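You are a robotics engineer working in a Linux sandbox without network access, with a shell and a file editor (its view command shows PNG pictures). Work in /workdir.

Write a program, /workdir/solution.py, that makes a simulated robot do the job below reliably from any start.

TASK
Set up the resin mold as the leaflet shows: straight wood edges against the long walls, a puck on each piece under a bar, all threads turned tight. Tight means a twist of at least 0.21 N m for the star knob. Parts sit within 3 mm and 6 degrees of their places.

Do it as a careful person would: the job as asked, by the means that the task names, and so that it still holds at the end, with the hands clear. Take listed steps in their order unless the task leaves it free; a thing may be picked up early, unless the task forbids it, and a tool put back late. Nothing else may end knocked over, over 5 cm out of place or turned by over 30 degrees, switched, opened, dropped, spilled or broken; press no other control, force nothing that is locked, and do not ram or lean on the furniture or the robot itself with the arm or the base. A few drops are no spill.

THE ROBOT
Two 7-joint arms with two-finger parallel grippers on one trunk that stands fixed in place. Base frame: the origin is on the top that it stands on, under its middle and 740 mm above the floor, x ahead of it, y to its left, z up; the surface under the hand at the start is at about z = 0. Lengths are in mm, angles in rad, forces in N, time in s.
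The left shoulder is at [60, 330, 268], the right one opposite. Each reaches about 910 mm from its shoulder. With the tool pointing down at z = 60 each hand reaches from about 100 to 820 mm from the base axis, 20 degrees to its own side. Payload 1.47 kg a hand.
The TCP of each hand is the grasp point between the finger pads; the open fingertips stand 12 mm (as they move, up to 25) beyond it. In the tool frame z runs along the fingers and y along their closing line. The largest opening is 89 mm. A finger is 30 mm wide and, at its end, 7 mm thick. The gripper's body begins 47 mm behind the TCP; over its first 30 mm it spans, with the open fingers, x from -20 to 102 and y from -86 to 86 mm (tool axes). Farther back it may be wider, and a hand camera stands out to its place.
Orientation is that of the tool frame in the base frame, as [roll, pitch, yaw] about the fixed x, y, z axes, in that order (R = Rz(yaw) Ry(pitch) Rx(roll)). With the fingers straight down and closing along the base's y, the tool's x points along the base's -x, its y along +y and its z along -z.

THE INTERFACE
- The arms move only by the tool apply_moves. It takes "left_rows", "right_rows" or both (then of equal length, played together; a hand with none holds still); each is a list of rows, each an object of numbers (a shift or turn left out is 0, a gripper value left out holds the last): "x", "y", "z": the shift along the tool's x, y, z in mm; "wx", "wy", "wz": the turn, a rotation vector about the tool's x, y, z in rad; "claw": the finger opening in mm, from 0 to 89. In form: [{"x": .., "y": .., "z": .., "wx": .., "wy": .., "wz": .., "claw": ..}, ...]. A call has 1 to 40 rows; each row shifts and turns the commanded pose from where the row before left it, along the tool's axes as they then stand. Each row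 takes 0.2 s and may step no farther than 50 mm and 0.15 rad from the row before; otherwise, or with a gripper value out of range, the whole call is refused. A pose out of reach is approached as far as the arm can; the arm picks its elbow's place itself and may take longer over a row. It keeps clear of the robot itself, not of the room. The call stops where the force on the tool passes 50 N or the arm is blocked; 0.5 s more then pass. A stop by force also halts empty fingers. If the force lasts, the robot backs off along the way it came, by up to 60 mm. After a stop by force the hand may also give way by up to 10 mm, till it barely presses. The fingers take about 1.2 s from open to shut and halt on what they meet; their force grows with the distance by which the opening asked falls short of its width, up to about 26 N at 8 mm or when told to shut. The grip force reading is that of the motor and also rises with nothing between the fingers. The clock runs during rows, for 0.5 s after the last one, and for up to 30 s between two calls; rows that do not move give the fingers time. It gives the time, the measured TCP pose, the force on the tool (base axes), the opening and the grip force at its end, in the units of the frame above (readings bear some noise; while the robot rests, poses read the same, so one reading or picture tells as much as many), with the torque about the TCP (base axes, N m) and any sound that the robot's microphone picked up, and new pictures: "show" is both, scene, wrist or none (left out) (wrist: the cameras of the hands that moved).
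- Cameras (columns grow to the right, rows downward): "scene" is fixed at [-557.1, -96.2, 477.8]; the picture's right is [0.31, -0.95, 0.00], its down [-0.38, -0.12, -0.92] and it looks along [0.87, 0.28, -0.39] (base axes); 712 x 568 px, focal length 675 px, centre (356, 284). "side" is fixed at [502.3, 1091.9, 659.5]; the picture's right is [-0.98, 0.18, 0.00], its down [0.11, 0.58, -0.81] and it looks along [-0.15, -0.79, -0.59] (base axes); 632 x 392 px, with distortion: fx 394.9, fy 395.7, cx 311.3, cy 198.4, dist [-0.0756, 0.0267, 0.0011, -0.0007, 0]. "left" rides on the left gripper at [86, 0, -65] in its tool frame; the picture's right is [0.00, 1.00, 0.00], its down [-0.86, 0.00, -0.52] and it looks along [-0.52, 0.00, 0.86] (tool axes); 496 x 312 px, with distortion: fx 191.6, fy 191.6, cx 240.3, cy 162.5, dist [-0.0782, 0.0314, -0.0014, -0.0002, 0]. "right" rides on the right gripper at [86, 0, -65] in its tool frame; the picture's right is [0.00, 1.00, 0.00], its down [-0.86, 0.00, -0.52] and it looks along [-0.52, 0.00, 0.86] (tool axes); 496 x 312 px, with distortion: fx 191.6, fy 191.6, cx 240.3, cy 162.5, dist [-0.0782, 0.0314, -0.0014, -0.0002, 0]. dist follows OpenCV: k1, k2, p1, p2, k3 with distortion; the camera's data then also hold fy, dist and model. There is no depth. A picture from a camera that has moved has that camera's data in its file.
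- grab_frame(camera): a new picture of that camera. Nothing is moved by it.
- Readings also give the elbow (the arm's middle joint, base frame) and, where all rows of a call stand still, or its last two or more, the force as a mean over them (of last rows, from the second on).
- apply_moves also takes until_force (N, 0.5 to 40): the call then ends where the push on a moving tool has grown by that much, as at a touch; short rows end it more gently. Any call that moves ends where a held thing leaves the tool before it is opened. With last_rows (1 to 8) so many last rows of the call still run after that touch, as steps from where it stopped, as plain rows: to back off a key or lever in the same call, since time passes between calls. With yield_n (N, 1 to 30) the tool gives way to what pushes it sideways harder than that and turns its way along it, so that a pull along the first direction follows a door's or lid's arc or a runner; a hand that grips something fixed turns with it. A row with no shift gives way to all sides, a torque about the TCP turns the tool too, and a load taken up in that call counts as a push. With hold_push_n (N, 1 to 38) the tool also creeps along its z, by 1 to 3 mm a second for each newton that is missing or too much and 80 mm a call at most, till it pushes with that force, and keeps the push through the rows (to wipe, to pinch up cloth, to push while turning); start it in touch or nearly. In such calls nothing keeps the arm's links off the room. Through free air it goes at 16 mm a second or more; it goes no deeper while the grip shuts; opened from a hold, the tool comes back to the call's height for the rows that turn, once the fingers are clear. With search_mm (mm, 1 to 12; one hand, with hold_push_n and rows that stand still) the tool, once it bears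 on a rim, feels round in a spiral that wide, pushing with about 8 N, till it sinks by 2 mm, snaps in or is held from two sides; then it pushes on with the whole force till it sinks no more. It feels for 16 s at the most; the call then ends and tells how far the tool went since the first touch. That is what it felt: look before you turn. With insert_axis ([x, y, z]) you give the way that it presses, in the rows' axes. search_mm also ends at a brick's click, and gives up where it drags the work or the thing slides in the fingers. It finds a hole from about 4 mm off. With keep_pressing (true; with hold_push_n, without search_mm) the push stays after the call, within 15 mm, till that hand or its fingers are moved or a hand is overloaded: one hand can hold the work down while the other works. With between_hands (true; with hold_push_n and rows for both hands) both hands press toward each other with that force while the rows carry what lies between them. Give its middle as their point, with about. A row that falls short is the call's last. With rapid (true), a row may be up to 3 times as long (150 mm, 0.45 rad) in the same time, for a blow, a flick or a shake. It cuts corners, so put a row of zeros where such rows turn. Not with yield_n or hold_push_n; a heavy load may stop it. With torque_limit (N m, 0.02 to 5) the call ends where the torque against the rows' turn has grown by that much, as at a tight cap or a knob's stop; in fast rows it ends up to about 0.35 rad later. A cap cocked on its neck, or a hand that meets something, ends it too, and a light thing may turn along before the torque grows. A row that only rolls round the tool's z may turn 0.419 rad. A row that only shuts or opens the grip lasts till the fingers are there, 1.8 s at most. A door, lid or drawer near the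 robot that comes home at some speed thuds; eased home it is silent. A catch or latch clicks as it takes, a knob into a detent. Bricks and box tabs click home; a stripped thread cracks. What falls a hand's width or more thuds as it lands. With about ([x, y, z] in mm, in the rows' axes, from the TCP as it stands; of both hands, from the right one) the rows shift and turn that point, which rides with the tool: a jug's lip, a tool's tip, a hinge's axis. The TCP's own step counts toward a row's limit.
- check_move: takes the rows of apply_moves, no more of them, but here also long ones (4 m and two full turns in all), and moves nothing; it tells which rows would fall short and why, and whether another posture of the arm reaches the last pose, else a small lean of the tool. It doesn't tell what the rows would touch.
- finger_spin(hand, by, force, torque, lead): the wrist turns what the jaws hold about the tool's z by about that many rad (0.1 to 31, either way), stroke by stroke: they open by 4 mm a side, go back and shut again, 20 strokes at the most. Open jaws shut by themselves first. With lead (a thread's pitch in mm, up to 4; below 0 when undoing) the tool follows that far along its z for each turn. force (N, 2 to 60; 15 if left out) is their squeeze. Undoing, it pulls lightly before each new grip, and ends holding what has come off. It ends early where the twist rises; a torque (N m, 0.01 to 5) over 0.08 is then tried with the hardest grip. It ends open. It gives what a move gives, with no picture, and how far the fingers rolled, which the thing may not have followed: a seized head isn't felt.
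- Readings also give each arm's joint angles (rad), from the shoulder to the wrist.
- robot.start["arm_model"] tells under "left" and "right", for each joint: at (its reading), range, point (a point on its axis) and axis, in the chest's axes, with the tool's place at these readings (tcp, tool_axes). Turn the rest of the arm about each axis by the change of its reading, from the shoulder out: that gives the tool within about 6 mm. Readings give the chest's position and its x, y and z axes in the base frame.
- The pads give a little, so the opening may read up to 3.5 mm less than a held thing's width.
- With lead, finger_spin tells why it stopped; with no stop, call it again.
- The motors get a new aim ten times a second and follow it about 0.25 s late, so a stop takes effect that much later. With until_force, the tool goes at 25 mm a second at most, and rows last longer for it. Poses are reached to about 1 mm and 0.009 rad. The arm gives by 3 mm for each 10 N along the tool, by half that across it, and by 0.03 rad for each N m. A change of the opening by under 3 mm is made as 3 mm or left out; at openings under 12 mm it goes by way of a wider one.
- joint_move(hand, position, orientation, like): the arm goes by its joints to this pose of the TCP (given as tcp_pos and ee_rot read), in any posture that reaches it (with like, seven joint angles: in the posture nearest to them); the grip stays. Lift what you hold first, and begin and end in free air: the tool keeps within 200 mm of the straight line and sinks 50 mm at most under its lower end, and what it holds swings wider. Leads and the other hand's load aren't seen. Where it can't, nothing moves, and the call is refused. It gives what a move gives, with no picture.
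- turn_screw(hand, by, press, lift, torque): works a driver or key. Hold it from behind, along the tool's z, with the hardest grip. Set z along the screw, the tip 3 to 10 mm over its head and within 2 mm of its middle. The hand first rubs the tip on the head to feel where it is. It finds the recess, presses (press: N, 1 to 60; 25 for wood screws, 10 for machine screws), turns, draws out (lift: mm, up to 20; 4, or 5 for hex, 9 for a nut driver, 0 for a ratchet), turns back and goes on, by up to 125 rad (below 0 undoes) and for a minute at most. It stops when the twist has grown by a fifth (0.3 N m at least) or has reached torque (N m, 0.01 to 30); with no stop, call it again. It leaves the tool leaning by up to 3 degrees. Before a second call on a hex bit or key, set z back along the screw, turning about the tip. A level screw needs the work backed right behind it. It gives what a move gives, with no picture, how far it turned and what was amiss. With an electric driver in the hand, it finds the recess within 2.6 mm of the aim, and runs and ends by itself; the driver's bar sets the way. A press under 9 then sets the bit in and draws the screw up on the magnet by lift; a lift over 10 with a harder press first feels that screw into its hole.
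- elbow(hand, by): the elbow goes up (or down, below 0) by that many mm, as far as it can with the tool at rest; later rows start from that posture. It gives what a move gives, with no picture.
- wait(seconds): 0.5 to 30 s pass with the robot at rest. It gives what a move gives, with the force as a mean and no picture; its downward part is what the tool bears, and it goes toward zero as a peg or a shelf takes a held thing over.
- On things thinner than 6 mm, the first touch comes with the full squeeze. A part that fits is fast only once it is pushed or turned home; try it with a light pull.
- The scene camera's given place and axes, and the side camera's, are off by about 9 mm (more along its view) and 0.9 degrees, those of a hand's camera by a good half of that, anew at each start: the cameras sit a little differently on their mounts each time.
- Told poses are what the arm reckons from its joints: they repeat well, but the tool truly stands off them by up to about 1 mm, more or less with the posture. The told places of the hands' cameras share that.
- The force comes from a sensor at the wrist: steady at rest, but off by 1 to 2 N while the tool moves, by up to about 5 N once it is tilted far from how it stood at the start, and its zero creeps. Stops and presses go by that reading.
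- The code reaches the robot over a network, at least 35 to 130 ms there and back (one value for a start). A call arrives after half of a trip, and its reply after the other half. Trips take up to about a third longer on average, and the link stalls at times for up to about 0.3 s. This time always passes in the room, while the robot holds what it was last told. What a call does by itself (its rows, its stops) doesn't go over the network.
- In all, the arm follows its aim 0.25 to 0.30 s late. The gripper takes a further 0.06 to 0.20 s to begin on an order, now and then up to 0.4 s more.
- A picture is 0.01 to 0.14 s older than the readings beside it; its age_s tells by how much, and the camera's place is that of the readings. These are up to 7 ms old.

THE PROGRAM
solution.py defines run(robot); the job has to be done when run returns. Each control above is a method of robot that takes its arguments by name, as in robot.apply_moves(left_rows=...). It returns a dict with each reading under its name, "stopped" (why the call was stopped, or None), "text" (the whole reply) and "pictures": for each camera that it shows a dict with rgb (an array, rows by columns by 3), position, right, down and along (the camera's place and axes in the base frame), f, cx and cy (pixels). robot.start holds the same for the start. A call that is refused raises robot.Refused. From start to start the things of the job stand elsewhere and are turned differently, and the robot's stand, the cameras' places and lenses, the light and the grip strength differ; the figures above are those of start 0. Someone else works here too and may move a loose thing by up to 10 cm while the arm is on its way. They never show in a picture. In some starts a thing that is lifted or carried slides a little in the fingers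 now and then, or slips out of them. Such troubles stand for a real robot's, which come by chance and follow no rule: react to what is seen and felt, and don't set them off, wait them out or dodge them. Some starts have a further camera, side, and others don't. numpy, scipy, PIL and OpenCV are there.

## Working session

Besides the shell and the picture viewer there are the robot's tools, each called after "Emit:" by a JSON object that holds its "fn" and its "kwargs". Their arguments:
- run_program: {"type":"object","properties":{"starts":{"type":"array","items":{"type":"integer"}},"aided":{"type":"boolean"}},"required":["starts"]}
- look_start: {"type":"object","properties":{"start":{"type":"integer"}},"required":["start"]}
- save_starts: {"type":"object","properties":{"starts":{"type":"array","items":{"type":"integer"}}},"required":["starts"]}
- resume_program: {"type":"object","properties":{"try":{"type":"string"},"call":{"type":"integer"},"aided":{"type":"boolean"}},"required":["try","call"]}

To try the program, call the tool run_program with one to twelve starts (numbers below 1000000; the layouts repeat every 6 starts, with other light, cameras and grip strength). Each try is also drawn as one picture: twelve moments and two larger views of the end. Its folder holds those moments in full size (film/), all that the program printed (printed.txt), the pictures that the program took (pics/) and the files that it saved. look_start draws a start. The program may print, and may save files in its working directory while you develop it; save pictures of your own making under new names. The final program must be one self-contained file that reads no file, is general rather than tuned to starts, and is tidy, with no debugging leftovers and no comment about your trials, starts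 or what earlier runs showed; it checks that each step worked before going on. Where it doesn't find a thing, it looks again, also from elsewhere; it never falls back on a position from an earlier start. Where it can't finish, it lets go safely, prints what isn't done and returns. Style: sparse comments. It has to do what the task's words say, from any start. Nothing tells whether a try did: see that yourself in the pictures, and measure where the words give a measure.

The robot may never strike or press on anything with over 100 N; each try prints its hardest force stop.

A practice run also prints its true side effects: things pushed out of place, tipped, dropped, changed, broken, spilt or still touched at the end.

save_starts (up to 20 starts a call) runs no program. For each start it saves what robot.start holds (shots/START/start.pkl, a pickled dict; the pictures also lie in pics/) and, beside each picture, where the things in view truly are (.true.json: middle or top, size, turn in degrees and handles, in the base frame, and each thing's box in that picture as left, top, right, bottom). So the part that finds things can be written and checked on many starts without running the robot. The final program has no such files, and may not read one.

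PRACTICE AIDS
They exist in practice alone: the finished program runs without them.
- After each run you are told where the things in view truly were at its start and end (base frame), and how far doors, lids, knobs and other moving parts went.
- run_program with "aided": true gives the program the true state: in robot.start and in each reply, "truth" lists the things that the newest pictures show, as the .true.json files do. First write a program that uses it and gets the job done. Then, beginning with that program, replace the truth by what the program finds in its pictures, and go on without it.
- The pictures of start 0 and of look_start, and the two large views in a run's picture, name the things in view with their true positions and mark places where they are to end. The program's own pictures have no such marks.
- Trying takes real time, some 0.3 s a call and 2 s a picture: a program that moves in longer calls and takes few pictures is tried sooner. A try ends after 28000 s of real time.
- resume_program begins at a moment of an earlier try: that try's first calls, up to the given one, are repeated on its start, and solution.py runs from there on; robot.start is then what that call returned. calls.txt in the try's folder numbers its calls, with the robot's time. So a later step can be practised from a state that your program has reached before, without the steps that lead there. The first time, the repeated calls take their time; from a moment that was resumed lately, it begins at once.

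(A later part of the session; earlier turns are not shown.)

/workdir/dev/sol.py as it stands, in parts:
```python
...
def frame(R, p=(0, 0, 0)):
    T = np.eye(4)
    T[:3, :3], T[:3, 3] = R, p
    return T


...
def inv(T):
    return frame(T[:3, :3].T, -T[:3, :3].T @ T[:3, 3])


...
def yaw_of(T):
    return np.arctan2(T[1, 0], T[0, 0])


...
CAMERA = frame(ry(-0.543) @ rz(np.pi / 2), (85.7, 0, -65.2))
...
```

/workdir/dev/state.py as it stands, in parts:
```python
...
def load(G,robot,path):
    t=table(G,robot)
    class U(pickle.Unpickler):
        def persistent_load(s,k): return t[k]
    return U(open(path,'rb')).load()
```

Emit:
{"fn": "run_program", "kwargs": {"starts": [107,108,109,110,111,112]}}

```text
start 107: the program ran to its end; ended at 1775 s after 841 calls; force stops 0; side effects: none; picture: runs/045_start107/film.png
truly, at the start (base frame, mm): mold base middle [380.0, 162.0, 40.0], turned -133.0 degrees; long wall middle [518.0, 485.0, 20.0], turned -118.0 degrees; long wall middle [581.0, 412.0, 20.0], turned -137.0 degrees; cross wall middle [567.0, 301.0, 20.0], turned -37.0 degrees; cross wall middle [579.0, 166.0, 20.0], turned -57.0 degrees; cross wall middle [694.0, 309.0, 20.0], turned -62.0 degrees; walnut piece middle [81.0, 147.0, 12.0], turned -117.0 degrees; red puck middle [161.0, -155.0, 8.0], turned -140.0 degrees; walnut piece middle [146.0, 39.0, 12.0], turned -147.0 degrees; red puck middle [96.0, -212.0, 8.0], turned -113.0 degrees; maple piece middle [224.0, 13.0, 12.0], turned -142.0 degrees; red puck middle [263.0, -261.0, 8.0], turned -102.0 degrees; maple piece middle [77.0, -117.0, 12.0], turned -120.0 degrees; red puck middle [206.0, -283.0, 8.0], turned -113.0 degrees; clamp bar middle [242.0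, -68.0, 5.0], turned -37.0 degrees; clamp bar middle [346.0, -83.0, 5.0], turned -50.0 degrees
truly, at the end (base frame, mm): mold base middle [379.0, 161.0, 40.0], turned -132.0 degrees; long wall middle [430.0, 116.0, 35.0], turned 48.0 degrees; long wall middle [329.0, 208.0, 35.0], turned -132.0 degrees; cross wall middle [379.0, 161.0, 35.0], turned -132.0 degrees; cross wall middle [455.0, 244.0, 35.0], turned -132.0 degrees; cross wall middle [304.0, 79.0, 35.0], turned 48.0 degrees; walnut piece middle [313.0, 145.0, 27.0], turned -132.0 degrees; red puck middle [370.0, 93.0, 47.0], turned -153.0 degrees; walnut piece middle [390.0, 228.0, 27.0], turned -132.0 degrees; red puck middle [312.0, 147.0, 47.0], turned 145.0 degrees; maple piece middle [369.0, 95.0, 27.0], turned 48.0 degrees; red puck middle [447.0, 176.0, 47.0], turned -114.0 degrees; maple piece middle [444.0, 177.0, 27.0], turned 48.0 degrees; red puck middle [387.0, 229.0, 47.0], turned -155.0 degrees; clamp bar middle [418.0, 202.0, 60.0], turned 48.0 degrees; clamp bar middle [341.0, 120.0, 60.0], turned 48.0 degrees
Trying again: the cross wall slipped out
Trying again: the maple piece has turned in the fingers
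Trying again: the maple piece has turned in the fingers
Trying again: the maple piece has turned in the fingers
Trying again: the maple piece has turned in the fingers
Trying again: the maple piece has turned in the fingers
The mold is set up.

start 108: the program ran to its end; ended at 1494 s after 636 calls; force stops 0; side effects: none; picture: runs/045_start108/film.png
truly, at the start (base frame, mm): mold base middle [388.0, 201.0, 40.0], turned -129.0 degrees; long wall middle [524.0, 534.0, 20.0], turned -112.0 degrees; long wall middle [573.0, 452.0, 20.0], turned -135.0 degrees; cross wall middle [576.0, 360.0, 20.0], turned -60.0 degrees; cross wall middle [615.0, 318.0, 20.0], turned -57.0 degrees; cross wall middle [772.0, 396.0, 20.0], turned -14.0 degrees; walnut piece middle [139.0, 281.0, 12.0], turned -133.0 degrees; red puck middle [289.0, -127.0, 8.0], turned -123.0 degrees; walnut piece middle [80.0, 147.0, 12.0], turned -121.0 degrees; red puck middle [46.0, -141.0, 8.0], turned -111.0 degrees; maple piece middle [186.0, 60.0, 12.0], turned -142.0 degrees; red puck middle [228.0, -180.0, 8.0], turned -121.0 degrees; maple piece middle [89.0, -43.0, 12.0], turned -138.0 degrees; red puck middle [306.0, -202.0, 8.0], turned -142.0 degrees; clamp bar middle [237.0, -8.0, 5.0], turned -51.0 degrees; clamp bar middle [273.0, -42.0, 5.0], turned -45.0 degrees
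truly, at the end (base frame, mm): mold base middle [388.0, 203.0, 40.0], turned -129.0 degrees; long wall middle [442.0, 160.0, 35.0], turned 52.0 degrees; long wall middle [335.0, 244.0, 35.0], turned -129.0 degrees; cross wall middle [458.0, 290.0, 35.0], turned -128.0 degrees; cross wall middle [389.0, 202.0, 35.0], turned -128.0 degrees; cross wall middle [318.0, 114.0, 35.0], turned -128.0 degrees; walnut piece middle [394.0, 269.0, 27.0], turned -129.0 degrees; red puck middle [392.0, 271.0, 47.0], turned 78.0 degrees; walnut piece middle [324.0, 180.0, 27.0], turned -129.0 degrees; red puck middle [455.0, 221.0, 47.0], turned 31.0 degrees; maple piece middle [383.0, 135.0, 27.0], turned 52.0 degrees; red puck middle [386.0, 133.0, 47.0], turned -129.0 degrees; maple piece middle [452.0, 223.0, 27.0], turned 52.0 degrees; red puck middle [323.0, 183.0, 47.0], turned -62.0 degrees; clamp bar middle [353.0, 160.0, 60.0], turned 51.0 degrees; clamp bar middle [423.0, 246.0, 60.0], turned 51.0 degrees
The mold is set up.

start 109: the program ran to its end; ended at 2088 s after 925 calls; force stops 0; side effects: none; picture: runs/045_start109/film.png
truly, at the start (base frame, mm): mold base middle [384.0, 144.0, 40.0], turned -139.0 degrees; long wall middle [470.0, 461.0, 20.0], turned -103.0 degrees; long wall middle [576.0, 396.0, 20.0], turned -131.0 degrees; cross wall middle [567.0, 288.0, 20.0], turned -31.0 degrees; cross wall middle [611.0, 233.0, 20.0], turned -38.0 degrees; cross wall middle [765.0, 349.0, 20.0], turned -21.0 degrees; walnut piece middle [92.0, 153.0, 12.0], turned -150.0 degrees; red puck middle [253.0, -223.0, 8.0], turned -141.0 degrees; walnut piece middle [143.0, 53.0, 12.0], turned -167.0 degrees; red puck middle [114.0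, -189.0, 8.0], turned -150.0 degrees; maple piece middle [200.0, -10.0, 12.0], turned -134.0 degrees; red puck middle [328.0, -230.0, 8.0], turned -121.0 degrees; maple piece middle [69.0, -112.0, 12.0], turned -131.0 degrees; red puck middle [136.0, -280.0, 8.0], turned -151.0 degrees; clamp bar middle [227.0, -69.0, 5.0], turned -45.0 degrees; clamp bar middle [262.0, -118.0, 5.0], turned -47.0 degrees
truly, at the end (base frame, mm): mold base middle [382.0, 144.0, 40.0], turned -139.0 degrees; long wall middle [338.0, 196.0, 35.0], turned -139.0 degrees; long wall middle [427.0, 94.0, 35.0], turned 41.0 degrees; cross wall middle [383.0, 145.0, 35.0], turned 41.0 degrees; cross wall middle [467.0, 219.0, 35.0], turned -139.0 degrees; cross wall middle [297.0, 72.0, 35.0], turned 41.0 degrees; walnut piece middle [315.0, 136.0, 27.0], turned -139.0 degrees; red puck middle [314.0, 139.0, 47.0], turned 107.0 degrees; walnut piece middle [401.0, 209.0, 27.0], turned -139.0 degrees; red puck middle [367.0, 78.0, 47.0], turned -20.0 degrees; maple piece middle [364.0, 80.0, 27.0], turned 41.0 degrees; red puck middle [399.0, 211.0, 47.0], turned -50.0 degrees; maple piece middle [448.0, 153.0, 27.0], turned 41.0 degrees; red puck middle [451.0, 151.0, 47.0], turned 160.0 degrees; clamp bar middle [425.0, 182.0, 60.0], turned 41.0 degrees; clamp bar middle [340.0, 108.0, 60.0], turned 41.0 degrees
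Trying again: the long wall slipped out
Trying again: the maple piece has turned in the fingers
Trying again: the maple piece has turned in the fingers
Trying again: the maple piece has turned in the fingers
Trying again: the maple piece has turned in the fingers
Trying again: the left arm finds no free way
Trying again: the right arm finds no free way
The mold is set up.

start 110: the program ran to its end; ended at 1473 s after 639 calls; force stops 0; side effects: none; picture: runs/045_start110/film.png
truly, at the start (base frame, mm): mold base middle [371.0, 217.0, 40.0], turned -137.0 degrees; long wall middle [525.0, 508.0, 20.0], turned -150.0 degrees; long wall middle [598.0, 484.0, 20.0], turned -134.0 degrees; cross wall middle [554.0, 381.0, 20.0], turned -46.0 degrees; cross wall middle [629.0, 331.0, 20.0], turned -54.0 degrees; cross wall middle [706.0, 505.0, 20.0], turned -49.0 degrees; walnut piece middle [137.0, 189.0, 12.0], turned -133.0 degrees; red puck middle [297.0, -109.0, 8.0], turned -169.0 degrees; walnut piece middle [33.0, 186.0, 12.0], turned -120.0 degrees; red puck middle [106.0, -127.0, 8.0], turned -166.0 degrees; maple piece middle [187.0, 61.0, 12.0], turned -134.0 degrees; red puck middle [272.0, -153.0, 8.0], turned -133.0 degrees; maple piece middle [83.0, -69.0, 12.0], turned -132.0 degrees; red puck middle [189.0, -144.0, 8.0], turned -160.0 degrees; clamp bar middle [247.0, -8.0, 5.0], turned -47.0 degrees; clamp bar middle [273.0, -42.0, 5.0], turned -45.0 degrees
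truly, at the end (base frame, mm): mold base middle [371.0, 217.0, 40.0], turned -137.0 degrees; long wall middle [324.0, 267.0, 35.0], turned -137.0 degrees; long wall middle [417.0, 167.0, 35.0], turned 43.0 degrees; cross wall middle [453.0, 293.0, 35.0], turned 43.0 degrees; cross wall middle [370.0, 217.0, 35.0], turned 43.0 degrees; cross wall middle [288.0, 141.0, 35.0], turned -137.0 degrees; walnut piece middle [303.0, 206.0, 27.0], turned -137.0 degrees; red puck middle [384.0, 285.0, 47.0], turned -6.0 degrees; walnut piece middle [385.0, 282.0, 27.0], turned -137.0 degrees; red puck middle [357.0, 149.0, 47.0], turned -4.0 degrees; maple piece middle [437.0, 228.0, 27.0], turned 43.0 degrees; red puck middle [302.0, 209.0, 47.0], turned 90.0 degrees; maple piece middle [354.0, 151.0, 27.0], turned 43.0 degrees; red puck middle [439.0, 225.0, 47.0], turned -147.0 degrees; clamp bar middle [411.0, 256.0, 60.0], turned 43.0 degrees; clamp bar middle [329.0, 179.0, 60.0], turned 43.0 degrees
Trying again: the cross wall slipped out
Trying again: the maple piece slipped out
The mold is set up.

start 111: the program ran to its end; ended at 1362 s after 604 calls; force stops 0; side effects: none; picture: runs/045_start111/film.png
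truly, at the start (base frame, mm): mold base middle [440.0, -156.0, 40.0], turned -40.0 degrees; long wall middle [119.0, -5.0, 20.0], turned -50.0 degrees; long wall middle [159.0, 48.0, 20.0], turned -49.0 degrees; cross wall middle [271.0, 5.0, 20.0], turned 45.0 degrees; cross wall middle [267.0, 59.0, 20.0], turned 42.0 degrees; cross wall middle [159.0, 116.0, 20.0], turned 50.0 degrees; walnut piece middle [432.0, -466.0, 12.0], turned -46.0 degrees; red puck middle [804.0, -346.0, 8.0], turned -61.0 degrees; walnut piece middle [616.0, -542.0, 12.0], turned -7.0 degrees; red puck middle [785.0, -500.0, 8.0], turned -17.0 degrees; maple piece middle [563.0, -375.0, 12.0], turned -45.0 degrees; red puck middle [730.0, -431.0, 8.0], turned -10.0 degrees; maple piece middle [664.0, -462.0, 12.0], turned -49.0 degrees; red puck middle [868.0, -420.0, 8.0], turned -33.0 degrees; clamp bar middle [647.0, -344.0, 5.0], turned 35.0 degrees; clamp bar middle [691.0, -285.0, 5.0], turned 48.0 degrees
truly, at the end (base frame, mm): mold base middle [440.0, -157.0, 40.0], turned -40.0 degrees; long wall middle [396.0, -209.0, 35.0], turned -41.0 degrees; long wall middle [484.0, -106.0, 35.0], turned 140.0 degrees; cross wall middle [525.0, -231.0, 35.0], turned -40.0 degrees; cross wall middle [440.0, -157.0, 35.0], turned -40.0 degrees; cross wall middle [355.0, -84.0, 35.0], turned 140.0 degrees; walnut piece middle [374.0, -149.0, 27.0], turned -41.0 degrees; red puck middle [508.0, -163.0, 47.0], turned -11.0 degrees; walnut piece middle [459.0, -223.0, 27.0], turned -41.0 degrees; red puck middle [456.0, -225.0, 47.0], turned -147.0 degrees; maple piece middle [422.0, -93.0, 27.0], turned 140.0 degrees; red puck middle [423.0, -90.0, 47.0], turned 40.0 degrees;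 maple piece middle [508.0, -166.0, 27.0], turned 140.0 degrees; red puck middle [372.0, -150.0, 47.0], turned -163.0 degrees; clamp bar middle [398.0, -120.0, 60.0], turned 140.0 degrees; clamp bar middle [483.0, -193.0, 60.0], turned 139.0 degrees
The mold is set up.

start 112: the program ran to its end; ended at 1339 s after 607 calls; force stops 0; side effects: none; picture: runs/045_start112/film.png
truly, at the start (base frame, mm): mold base middle [374.0, 197.0, 40.0], turned -134.0 degrees; long wall middle [498.0, 518.0, 20.0], turned -154.0 degrees; long wall middle [590.0, 477.0, 20.0], turned -133.0 degrees; cross wall middle [556.0, 374.0, 20.0], turned -43.0 degrees; cross wall middle [655.0, 332.0, 20.0], turned -60.0 degrees; cross wall middle [744.0, 455.0, 20.0], turned -61.0 degrees; walnut piece middle [143.0, 178.0, 12.0], turned -155.0 degrees; red puck middle [203.0, -180.0, 8.0], turned -119.0 degrees; walnut piece middle [24.0, 116.0, 12.0], turned -137.0 degrees; red puck middle [26.0, -94.0, 8.0], turned -157.0 degrees; maple piece middle [213.0, 59.0, 12.0], turned -134.0 degrees; red puck middle [324.0, -125.0, 8.0], turned -111.0 degrees; maple piece middle [101.0, -29.0, 12.0], turned -133.0 degrees; red puck middle [77.0, -146.0, 8.0], turned -106.0 degrees; clamp bar middle [229.0, -12.0, 5.0], turned -36.0 degrees; clamp bar middle [280.0, -64.0, 5.0], turned -44.0 degrees
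truly, at the end (base frame, mm): mold base middle [374.0, 197.0, 40.0], turned -134.0 degrees; long wall middle [326.0, 243.0, 35.0], turned -134.0 degrees; long wall middle [424.0, 150.0, 35.0], turned 46.0 degrees; cross wall middle [453.0, 278.0, 35.0], turned -134.0 degrees; cross wall middle [375.0, 196.0, 35.0], turned -134.0 degrees; cross wall middle [298.0, 115.0, 35.0], turned -134.0 degrees; walnut piece middle [309.0, 181.0, 27.0], turned -134.0 degrees; red puck middle [442.0, 210.0, 47.0], turned -104.0 degrees; walnut piece middle [387.0, 262.0, 27.0], turned -134.0 degrees; red puck middle [307.0, 185.0, 47.0], turned -171.0 degrees; maple piece middle [363.0, 130.0, 27.0], turned 46.0 degrees; red puck middle [385.0, 264.0, 47.0], turned 56.0 degrees; maple piece middle [440.0, 211.0, 27.0], turned 46.0 degrees; red puck middle [366.0, 128.0, 47.0], turned -90.0 degrees; clamp bar middle [414.0, 237.0, 60.0], turned 46.0 degrees; clamp bar middle [336.0, 155.0, 60.0], turned -134.0 degrees
The mold is set up.
```

```bash
cd /workdir && cat > /tmp/e45.txt <<'EOF'
107 379 161 -132 L 430 116 48 329 208 -132 C 379 161 -132 455 244 -132 304 79 48 W 313 145 -132 390 228 -132 M 369 95 48 444 177 48 P 370 93 312 147 447 176 387 229 B 418 202 48 341 120 48
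108 388 203 -128.6 L 442 160 52 335 244 -129 C 458 290 -128 389 202 -128 318 114 -128 W 394 269 -129 324 180 -129 M 383 135 52 452 223 52 P 392 271 455 221 386 133 323 183 B 353 160 51 423 246 51
109 382 144 -139 L 338 196 -139 427 94 41 C 383 145 41 467 219 -139 297 72 41 W 315 136 -139 401 209 -139 M 364 80 41 448 153 41 P 314 139 367 78 399 211 451 151 B 425 182 41 340 108 41
110 371 217 -137 L 324 267 -137 417 167 43 C 453 293 43 370 217 43 288 141 -137 W 303 206 -137 385 282 -137 M 437 228 43 354 151 43 P 384 285 357 149 302 209 439 225 B 411 256 43 329 179 43
111 440 -157 -40.4 L 396 -209 -41 484 -106 140 C 525 -231 -40 440 -157 -40 355 -84 140 W 374 -149 -41 459 -223 -41 M 422 -93 140 508 -166 140 P 508 -163 456 -225 423 -90 372 -150 B 398 -120 140 483 -193 139
112 374 197 -134 L 326 243 -134 424 150 46 C 453 278 -134 375 196 -134 298 115 -134 W 309 181 -134 387 262 -134 M 363 130 46 440 211 46 P 442 210 307 185 385 264 366 128 B 414 237 46 336 155 -134
EOF
cat /tmp/e45.txt >> dev/ends.txt; python tools/chk2.py < /tmp/e45.txt | head -6; python tools/chk3.py < /tmp/e45.txt | head -6; ls runs/045_start107; head -5 runs/045_start107/calls.txt; cat tools/sheet.py; ls runs/045_start107/pics | head
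```

```text
107 15 L 0.7 C 0.6 W 1.0 M 0.9 P 1.1 B 1.0 | [ 0.9 -0.4] [-0.  -0.3] [ 1.  -0.1] [-0.4 -0. ] [0.2 0. ] [ 0.8 -0.7]
108 15 L 0.9 C 1.1 W 2.1 M 0.5 P 1.6 B 1.3 | [ 0.3 -0.3] [0.1 0.5] [0.1 0.4] [0.  0.8] [-0.1  1.2] [-0.2  1.6]
109 15 L 1.0 C 1.3 W 0.9 M 1.3 P 1.0 B 1.0 | [ 0.8 -1. ] [ 0.1 -0.9] [-0.2  0.5] [-0.2 -0.1] [-0.8 -0.7] [-0.9  0.1]
110 15 L 0.4 C 0.6 W 1.4 M 1.2 P 0.9 B 1.0 | [-0.1 -0.3] [ 1.2 -0.2] [ 0.1 -0.6] [0.5 0.8] [-0.1 -0.6] [0.3 0.8]
111 15 L 0.6 C 0.8 W 1.2 M 1.1 P 1.1 B 0.8 | [ 0.3 -0.7] [1.1 0. ] [-0.4  1. ] [-0.9 -0.3] [ 0.2 -1.1] [-0.8 -0.2]
112 15 L 1.0 C 1.5 W 1.6 M 0.4 P 1.5 B 1.1 | [0.4 0.2] [0.2 0.1] [-0.2  1.3] [-0.3 -0.2] [-1.2 -0.9] [-0.5  1.1]
107 W 1.0 0.3 M 0.4 0.3
108 W 0.1 0.7 M 0.9 0.1
109 W 0.9 -0.2 M 0.3 0.2
110 W -0.1 -0.0 M 0.7 0.6
111 W 0.6 -0.0 M 0.1 -0.7
112 W 0.7 -0.2 M -0.1 -0.0
calls.txt
film
film.png
pics
printed.txt
solution.py
1 2.6 s apply_moves
2 3.8 s apply_moves
3 4.8 s apply_moves
4 5.8 s apply_moves
5 9.5 s joint_move
import sys,glob,cv2,numpy as np
# sheet.py RUN cols scale n1 n2 a:b -> view/a.png from a plain run's pics/
d=glob.glob(f'/workdir/runs/{sys.argv[1]}*')[0]; cols,sc=int(sys.argv[2]),float(sys.argv[3])
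F={int(f.split('/')[-1].split('_')[0]):f for f in glob.glob(d+'/pics/*_left.png')+glob.glob(d+'/pics/*_right.png')}
N=[]
for a in sys.argv[4:]:
    lo,hi=(list(map(int,a.split(':')))*2)[:2]; N+=[n for n in sorted(F) if lo<=n<=hi]
ims=[]
for n in N:
    im=cv2.resize(cv2.imread(F[n]),None,fx=sc,fy=sc,interpolation=cv2.INTER_CUBIC if sc>1 else cv2.INTER_AREA); cv2.putText(im,F[n].split('/')[-1][:-4],(4,14),0,.5,(0,255,255),1); ims.append(im)
ims+=[0*ims[0]]*(-len(ims)%cols)
cv2.imwrite('/workdir/view/a.png',np.vstack([np.hstack(ims[i:i+cols]) for i in range(0,len(ims),cols)]))
000_left.json
000_left.png
000_right.json
000_right.png
000_scene.json
000_scene.png
000_side.json
000_side.png
009_left.json
009_left.png
```

```bash
cd /workdir && cat dev/plain.py | head -30; cd dev; python - <<'EOF'
import json,glob,numpy as np
from sol import *
d='/workdir/runs/045_start107'
for f in sorted(glob.glob(d+'/pics/*_[lr]*.json')):
    n=int(f.split('/')[-1][:3]); j=json.load(open(f))
    if 200<n<560:
        R=np.c_[j['right'],j['down'],j['along']]; T=frame(R,j['position'])@inv(CAMERA)
        print(f.split('/')[-1][:5],T[:3,3].round().astype(int).tolist(),round(np.degrees(yaw_of(T))),end=' | ')
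EOF
```

```text
"""Views from a plain run's pics/ folder, calibrated from its survey."""
import sys,json,glob,cv2,numpy as np,types
sys.path.insert(0,'/workdir/dev')
from sol import *
np.set_printoptions(precision=2,suppress=True,linewidth=200)
class Run:
    def __init__(s,name,upto=52):
        s.d=glob.glob(f'/workdir/runs/{name}*')[0]+'/pics/'
        s.arms={h:types.SimpleNamespace(name=h,mount=np.zeros(6),opening=89,green=np.array([115.,140,112])) for h in('left','right')}
        s.F={int(f.split('/')[-1].split('_')[0]):f for f in glob.glob(s.d+'*_left.png')+glob.glob(s.d+'*_right.png')}
        S=[s.V(n) for n in sorted(s.F) if 0<n<=upto]; A=list(s.arms.values())
        found=detect(S,BASE,((-100,-900),(1000,900)),lambda P:P[...,2]<0)
        s.base=calibrate(S,calibrate(S,found[0][1],A),A); s.S=S
        for a in A: centre_on_fingers(S,a)
    def V(s,n,w=89):
        f=s.F[n]; h=f.split('_')[-1][:-4]
        p=json.load(open(f[:-3]+'json')); p['rgb']=cv2.imread(f)[...,::-1]; s.arms[h].opening=w
        v=View(p,s.arms[h]); v.green=s.arms[h].green
        v.logs=np.log((cv2.GaussianBlur(v.rgb,(0,0),0.6)+6)/v.green)
        return v
202_l [630, 245, 173] 30 | 206_l [630, 243, 105] 31 | 212_l [604, 253, 136] 150 | 219_l [602, 255, 140] 150 | 222_l [606, 252, 147] -30 | 226_l [606, 251, 79] -30 | 232_l [303, 79, 148] -43 | 235_l [305, 78, 101] -43 | 241_l [305, 78, 147] -43 | 244_l [130, 31, 140] 33 | 248_l [131, 31, 71] 33 | 253_l [392, 203, 140] 48 | 257_l [392, 203, 93] 48 | 262_l [392, 204, 139] 47 | 265_l [374, 227, 134] 48 | 273_l [375, 227, 133] 47 | 278_r [74, 134, 139] 63 | 282_r [72, 129, 70] 64 | 291_r [318, 121, 139] 47 | 294_r [317, 120, 94] 48 | 299_r [317, 121, 139] 48 | 304_r [300, 144, 134] 48 | 311_r [298, 144, 134] 47 | 314_r [209, 4, 139] -143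 | 318_r [210, 3, 71] -143 | 324_r [368, 121, 139] 47 | 327_r [369, 120, 94] 47 | 333_r [369, 121, 101] 47 | 336_r [210, 4, 139] -143 | 343_r [212, 5, 140] -142 | 347_r [381, 134, 241] 90 | 349_r [240, -9, 191] 150 | 351_r [212, 5, 139] -142 | 355_r [212, 4, 71] -142 | 361_r [367, 121, 139] 47 | 364_r [368, 121, 93] 47 | 370_r [369, 122, 101] 47 | 373_r [211, 5, 139] -141 | 380_r [211, 6, 141] -142 | 384_r [381, 134, 241] 90 | 386_r [239, -9, 191] 150 | 388_r [214, 7, 140] -140 | 392_r [214, 6, 70] -140 | 398_r [367, 122, 139] 47 | 401_r [369, 121, 94] 47 | 407_r [369, 122, 101] 47 | 410_r [214, 7, 139] -140 | 416_r [215, 8, 140] -140 | 421_r [382, 134, 241] 90 | 423_r [243, -7, 191] 150 | 425_r [214, 7, 139] -139 | 429_r [215, 7, 70] -139 | 434_r [368, 122, 139] 48 | 437_r [370, 122, 94] 47 | 444_r [370, 122, 101] 47 | 447_r [215, 7, 139] -139 | 453_r [215, 9, 140] -139 | 457_r [381, 134, 241] 90 | 459_r [243, -6, 191] 150 | 461_r [215, 9, 139] -138 | 465_r [215, 8, 71] -138 | 471_r [368, 122, 139] 47 | 474_r [370, 123, 93] 47 | 480_r [370, 123, 101] 47 | 483_r [215, 9, 139] -138 | 490_r [215, 9, 140] -138 | 494_r [382, 135, 241] 90 | 496_r [243, -6, 191] 150 | 498_r [219, 11, 139] -136 | 502_r [218, 12, 71] -136 | 507_r [368, 122, 139] 48 | 510_r [371, 125, 94] 47 | 515_r [371, 125, 140] 47 | 519_r [387, 99, 133] 47 | 526_r [387, 98, 134] 48 | 529_r [387, 99, 134] 47 | 536_r [386, 99, 134] 47 | 539_r [75, -118, 143] -120 | 544_r [75, -117, 74] -120 | 549_r [434, 193, 142] 47 | 552_r [433, 193, 96] 47 | 557_r [433, 193, 142] 47 | 
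```

```bash
cd /workdir && python tools/sheet.py 045_start107 2 1.6 324 327 333 510 && sed -n '324,336p' runs/045_start107/calls.txt
```

```text
324 640.6 s apply_moves
325 642.5 s apply_moves
326 644.1 s apply_moves
327 644.9 s apply_moves
328 646.5 s apply_moves
329 650.2 s joint_move
330 651.0 s apply_moves
331 651.1 s check_move
332 655.1 s apply_moves
333 658.9 s apply_moves
334 660.3 s apply_moves
335 662.2 s apply_moves
336 663.0 s apply_moves
```

View /workdir/view/a.png

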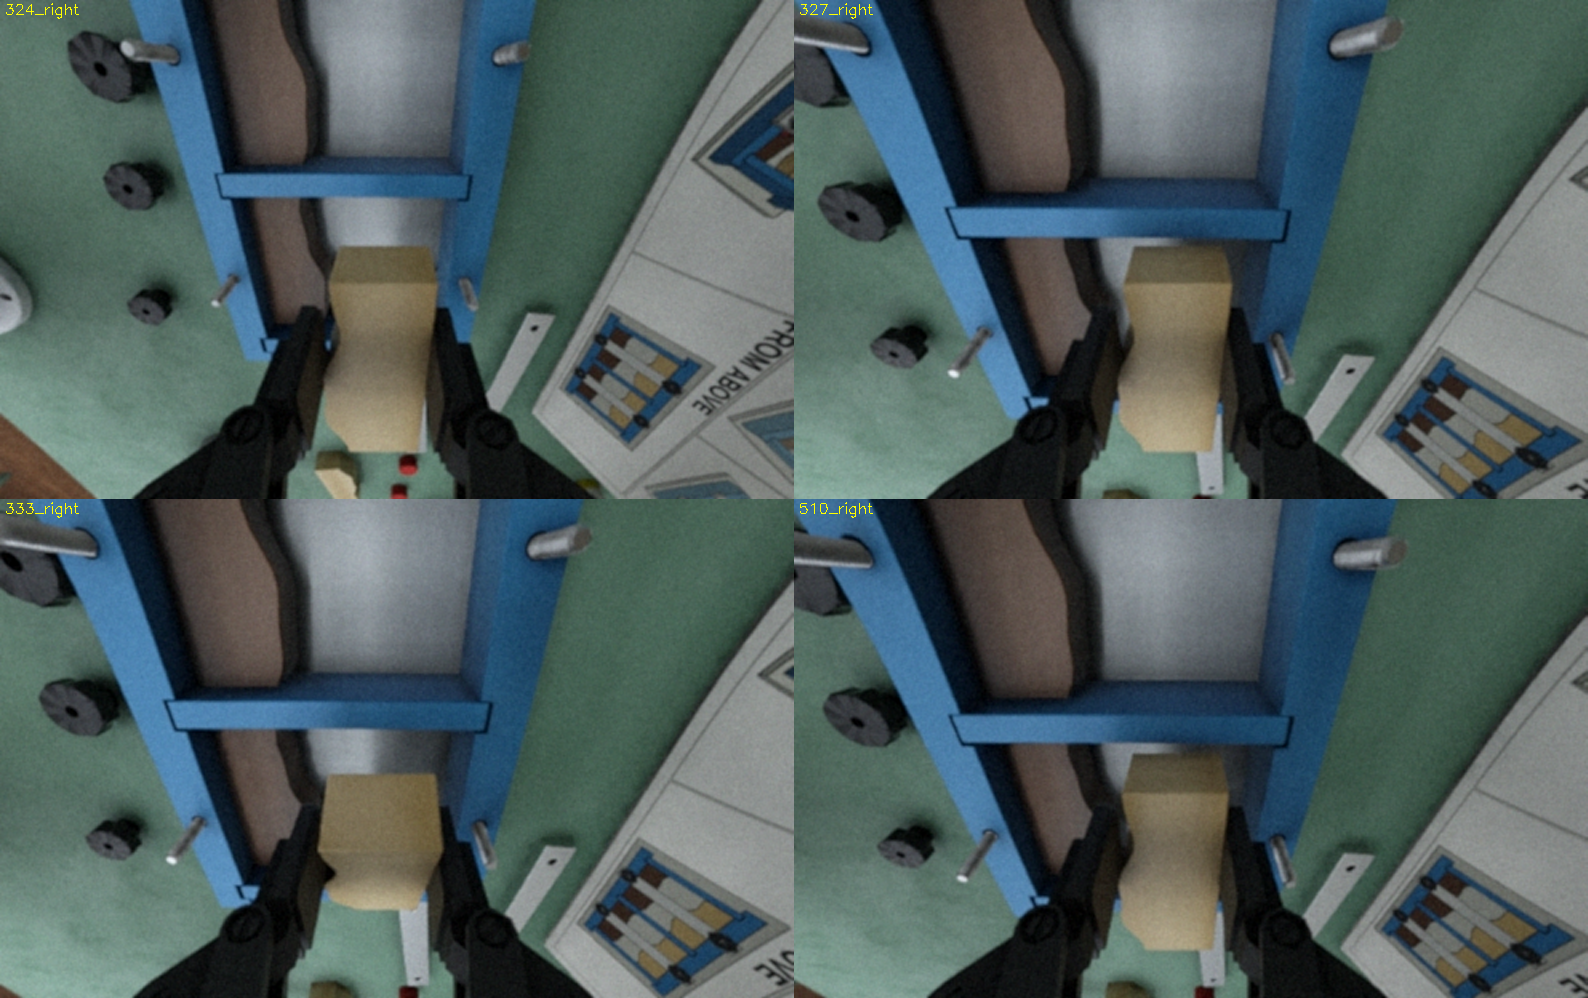

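```bash
cd /workdir && grep -n "^def \|^class \|    def " src/m3_vision.py && sed -n '/^def edge_points/,/^def slide_pose/p' src/m3_vision.py | head -150
```

```text
5:class View:
8:    def __init__(self, picture, arm):
24:    def pose(self):
27:    def project(self, P, pose=None):
36:    def past_fingers(self, opening):
47:    def silhouette(self, P):
54:    def closeness(self, xy):
59:    def sees(self, P):
62:    def shows(self, colour, u):
66:def sample(image, u, how=cv2.INTER_LINEAR):
73:def colour_masks(logs):
96:def model_edges(kind, eye, edges, corners):
118:def edge_matches(view, kind, T, reach, edges):
140:def robust_fit(model, count, kinds, sigma, reaches, edges="outline"):
151:        def misfit(y):
169:def fit_pose(views, kind, T, sigma, reaches, edges="outline", axes=None):
177:    def model(y):
186:def slide_pose(views, kind, T, reaches):
193:def calibrate(views, base, arms):
198:    def model(y):
209:def centre_on_fingers(views, arm):
224:def evidence(views, colour, cells, heights):
237:def stencil(polygon, yaw, cell, border):
247:def best_matches(field, stencils):
257:def detect(views, kind, region, taken, colour=None):
282:def shares(view, kind, T, colour=None):
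289:def borne_out(view, kind, T, count):
295:def right_way_round(views, kind, T):
310:def ballot(view, colour, table, known, spot):
324:def tally(ballots, kind, R, C, count=None):
336:def votes_for(ballots, kind, T):
342:def climb(ballots, kind, R, C, reach, level):
360:def search(ballots, kind, places, level, favour):
381:def any_pose(ballots, kind, places, was_upright, propped):
395:def find_leaflet(views, base):
402:    def kernel(yaw):
```

```bash
cd /workdir && sed -n 1,222p src/m3_vision.py
```

```text
# ---------------------------------------------------------------- pictures

class View:
    """A hand camera's picture, with its colours judged against the green table."""

    def __init__(self, picture, arm):
        axes = np.array([picture["right"], picture["down"], picture["along"]]).T
        self.told = frame(Rot.from_matrix(axes).as_matrix(), picture["position"])
        self.tool = self.told @ inv(CAMERA)
        self.hand, self.mount = arm.name, arm.mount
        self.lens = [picture[k] for k in ("f", "cx", "cy")] + list(picture["dist"][:4])
        self.rgb = np.float32(picture["rgb"])
        self.clear = self.past_fingers(arm.opening)
        smooth = cv2.GaussianBlur(self.rgb, (0, 0), 0.6) + 6
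        r, g, b = np.moveaxis(smooth, -1, 0)
        table = (g > 1.05 * r) & (g > 1.08 * b) & (g > 60) & (r > 0.65 * g) & (b > 0.62 * g)
        if table.mean() > 0.04:
            arm.green = np.median(smooth[table], 0)
        self.colours = colour_masks(np.log(smooth / arm.green))

    @property
    def pose(self):
        return self.told @ twist(self.mount)

    def project(self, P, pose=None):
        P = apply(inv(self.pose if pose is None else pose), P)
        f, cx, cy, k1, k2, p1, p2 = self.lens
        x, y = (np.clip(P[..., i] / np.maximum(P[..., 2], 1e-3), -5, 5) for i in (0, 1))
        r2 = x * x + y * y
        g = 1 + k1 * r2 + k2 * r2 * r2
        return np.stack([f * (x * g + 2 * p1 * x * y + p2 * (r2 + 2 * x * x)) + cx,
                         f * (y * g + 2 * p2 * x * y + p1 * (r2 + 2 * y * y)) + cy], -1)

    def past_fingers(self, opening):
        mask = np.ones(self.rgb.shape[:2], np.uint8)
        tip, y = reach_of_tips(opening), opening / 2
        for side in (1, -1):
            corners = [(x, side * (y + dy), tip + dz) for x in (-17, 17)
                       for dy, dz in ((-2, 2), (9, 2), (-2, -45), (32, -60))]
            u = self.project(np.array(corners), CAMERA @ twist(self.mount))
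            cv2.fillConvexPoly(mask, cv2.convexHull(np.int32(u.round())), 0)
        mask[:2] = mask[-2:] = mask[:, :2] = mask[:, -2:] = 0
        return mask

    def silhouette(self, P):
        mask, P = 0 * self.clear, P[apply(inv(self.pose), P)[:, 2] > 20]
        if len(P):
            hull = np.int32(cv2.convexHull(np.float32(self.project(P))).round())
            cv2.polylines(cv2.fillConvexPoly(mask, hull, 1), [hull], True, 1, 4)
        return mask

    def closeness(self, xy):
        """How well table places are seen: 1 from 300 mm right above."""
        eye = self.pose[:3, 3]
        return (300 * eye[2] / (norm(xy - eye[:2]) ** 2 + eye[2] ** 2)) ** 3

    def sees(self, P):
        return sample(self.clear, self.project(P), cv2.INTER_NEAREST) > 0

    def shows(self, colour, u):
        return sample(self.colours[colour] * self.clear, u, cv2.INTER_NEAREST)


def sample(image, u, how=cv2.INTER_LINEAR):
    flat = np.float32(u).reshape(-1, 2)
    padded = np.pad(flat, ((0, -len(flat) % 512 + 512), (0, 0))).reshape(-1, 512, 2)
    values = cv2.remap(image, padded, None, how).reshape(-1, *image.shape[2:])
    return values[:len(flat)].reshape(u.shape[:-1] + image.shape[2:])


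def colour_masks(logs):
    red, light, blue = logs[..., 0] - logs[..., 1], logs[..., 1], logs[..., 2] - logs[..., 1]
    wood = (red > 0.16) & (red < 0.68) & (red - blue > 0.15)
    grey = (red > 0.09) & (red < 0.33) & (blue > 0.04) & (blue < 0.28)
    masks = {
        "green": (red > -0.17) & (red < 0.09) & (abs(blue) < 0.11) & (light > -0.7),
        "blue": (red < 0.03) & (blue > 0.24) & (blue - red > 0.29),
        "red": red > 0.68,
        "tan": wood & (light - 3 * blue > -0.2),
        "brown": wood & (light - 3 * blue < 0.15),
        "white": grey & (light > -0.25),
        "shade": (red < 0) & (light < -0.42),
        "black": (grey & (light < -0.12)) | ((light < -0.95) & (abs(red - 0.1) < 0.22) & (abs(blue) < 0.25)),
    }
    masks["solid"] = ~masks["green"]
    return {name: np.uint8(mask) for name, mask in masks.items()}


# ---------------------------------------------------------------- fitting outlines

EDGES = ("top", "outline", "all")


def model_edges(kind, eye, edges, corners):
    """Points on the edges that show from the eye: places, outward normals, directions, and which are inner ones.

    edges is "outline", "top" for the upper part of that, or "all" to add the creases within it.
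    """
    facing = ((eye[:2] - kind.points) * kind.normals).sum(1) > 0
    points, low, high = kind.points - kind.bevel * kind.normals, kind.foot + kind.bevel, kind.height - kind.bevel
    near, far, cap = (high, low, kind.height) if eye[2] > low else (low, high, 0)
    groups = [(points[~facing], kind.normals[~facing], near, False), (kind.bores, kind.bore_normals, cap, True),
              (points[facing], kind.normals[facing], far, False), (points[facing], kind.normals[facing], near, True)]
    groups = [groups[2], groups[3][:3] + (False,)] if low < eye[2] < high else groups[:2 + EDGES.index(edges)]
    groups = [(lifted(p, z), lifted(n, 0), np.cross(lifted(n, 0), Z), np.full(len(p), inner))
              for p, n, z, inner in groups]
    normals = unit(np.roll(kind.outline, -1, 0) - kind.outline)[:, ::-1] * [1, -1]
    facing = ((eye[:2] - kind.outline) * normals).sum(1) > 0
    ends = facing != np.roll(facing, 1)
    outward = lifted(unit(normals + np.roll(normals, 1, 0))[ends], 0)
    for z in np.arange(low + 2, high - 1, 2) if corners else ():
        groups.append((lifted(kind.outline[ends], z), outward, 0 * outward + Z, ~ends[ends]))
    return map(np.concatenate, zip(*groups))


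def edge_matches(view, kind, T, reach, edges):
    """Model points of the kind at pose T, the edges found near them, and the edges' normals."""
    P, N, along, inner = model_edges(kind, apply(inv(T), view.pose[:3, 3]), edges, not upright(T))
    u = view.project(apply(T, P))
    n = unit(view.project(apply(T, P + 0.1 * along)) - u)[:, ::-1] * [1, -1]
    n *= np.sign(((view.project(apply(T, P + 0.1 * N)) - u) * n).sum(1))[:, None]
    s = np.arange(-reach - 3, reach + 3.1, 0.5)
    line = u[:, None] + s[:, None] * n[:, None]
    profile = sample(view.rgb, line)
    step = norm(profile[:, 4:] - profile[:, :-4])
    own = view.shows(kind.colour, line)
    outside = view.shows("green", line) if kind is BASE else sample(view.clear, line, cv2.INTER_NEAREST) > own
    valid = own[:, :-10] & (outside[:, 10:] | inner[:, None])
    score = step[:, 3:-3] * valid * np.exp(-0.5 * (s[5:-5] / reach) ** 2)
    peak = score.argmax(1)[:, None] + np.arange(7)
    strength = np.take_along_axis(step, peak, 1)
    weight = np.maximum(strength - 0.4 * strength.max(1, keepdims=True), 1e-6)
    offset = (weight * s[peak + 2]).sum(1) / weight.sum(1)
    good = (score.max(1) > 10) & (abs(strength.argmax(1) - 3) <= 1)
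    return P[good], (u + offset[:, None] * n)[good], n[good]


def robust_fit(model, count, kinds, sigma, reaches, edges="outline"):
    """Fits x, with a prior about zero, so that the outlines lie on the pictures' edges.

    model(x) lists (view, camera pose, part pose). Returns x, its spread and the count of matching points.
    """
    x, sigma = np.zeros(count), np.asarray(sigma, float)
    for reach in reaches:
        matches = []
        for kind, (view, camera, T) in zip(kinds, model(x)):
            matches.append(edge_matches(view, kind, view.pose @ inv(camera) @ T, reach, edges))

        def misfit(y):
            return np.concatenate([((view.project(apply(T, P), camera) - u) * n).sum(1)
                                   for (view, camera, T), (P, u, n) in zip(model(y), matches)])

        # Blur moves all edges of an outline in or out alike; that is fitted too.
        r0 = misfit(x)
        blur = 0.3 * np.repeat(np.eye(len(matches)), [len(m[0]) for m in matches], 0)
        J = np.c_[np.stack([(misfit(x + 1e-3 * d) - r0) * 1e3 for d in np.diag(sigma)], 1), blur]
        dx, prior = np.zeros((2, J.shape[1]))
        prior[:count] = x / np.maximum(sigma, 1e-9)
        for scale in np.geomspace(reach, max(0.4, reach / 5), 6):
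            w = 1 / (1 + ((r0 + J @ dx) / scale) ** 2) ** 2
            H = (J.T * w) @ J + np.eye(len(dx))
            dx = -np.linalg.solve(H, (J.T * w) @ r0 + prior)
        x = x + dx[:count] * sigma
    return x, np.sqrt(np.diag(np.linalg.inv(H)))[:count] * sigma, int((abs(r0 + J @ dx) < 0.8).sum())


def fit_pose(views, kind, T, sigma, reaches, edges="outline", axes=None):
    """Refines the pose T; sigma says how far it may shift and turn along its own axes, or along those given.

    Returns the pose and the count of matching points.
    """
    axes = T if axes is None else axes
    local, slack = inv(axes) @ T, np.full(3 * len(views), 0.5 * (len(views) > 1))

    def model(y):
        shifts = y[6:].reshape(-1, 3) if slack.any() else np.zeros((1, 3))
        return [(v, at(*shift) @ v.pose, axes @ twist(y[:6]) @ local) for v, shift in zip(views, shifts)]

    sigma = np.r_[sigma, slack[slack > 0]]
    x, _, count = robust_fit(model, len(sigma), [kind] * len(views), sigma, reaches, edges)
    return axes @ twist(x[:6]) @ local, count


def slide_pose(views, kind, T, reaches):
    """Refines where on the table a part lies."""
    axes = at(*apply(T, kind.centre), yaw_of(T))
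    turn = 0.04 * bool(kind.ways or not upright(T))
    return fit_pose(views, kind, T, [3, 3, 0, 0, 0, turn], reaches, axes=axes)


def calibrate(views, base, arms):
    """Finds how each camera sits on its hand, and the base's pose, from the base's outline."""
    first = {arm.name: 3 + 6 * i for i, arm in enumerate(arms)}
    old = np.concatenate([np.zeros(3)] + [arm.mount for arm in arms])

    def model(y):
        T = base @ at(y[0], y[1], 0, y[2])
        return [(v, v.told @ twist((old + y)[first[v.hand]:][:6]), T) for v in views]

    sigma = [10, 10, 0.05] + [6, 6, 10, 0.012, 0.012, 0.012] * len(arms)
    x = robust_fit(model, len(sigma), [BASE] * len(views), sigma, (12, 8, 4, 2, 2), "top")[0]
    for arm in arms:
        arm.mount[:] = (old + x)[first[arm.name]:][:6]
    return base @ at(x[0], x[1], 0, x[2])


def centre_on_fingers(views, arm):
    """Shifts a camera's mount sideways till the open fingers' inner edges lie evenly about the tool's middle."""
    across = OPEN / 2 + np.arange(-8, 8, 0.1)
    P = np.array([[[(-15, side * y, z) for y in across] for z in range(-18, 7, 2)] for side in (1, -1)])
    light = np.array([sample(v.rgb, v.project(apply(v.tool, P))).sum(-1) for v in views if v.hand == arm.name])
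    edges = across[(light[..., :-10] - light[..., 10:]).argmax(-1)]
    log("fingers", arm.name, np.median(edges[:, 0] - edges[:, 1]) / 2)
    arm.mount[0] -= np.median(edges[:, 0] - edges[:, 1]) / 2


# ---------------------------------------------------------------- finding parts

WORTH = np.array([1, -1, -0.2])  # of the three votes on a ballot
```

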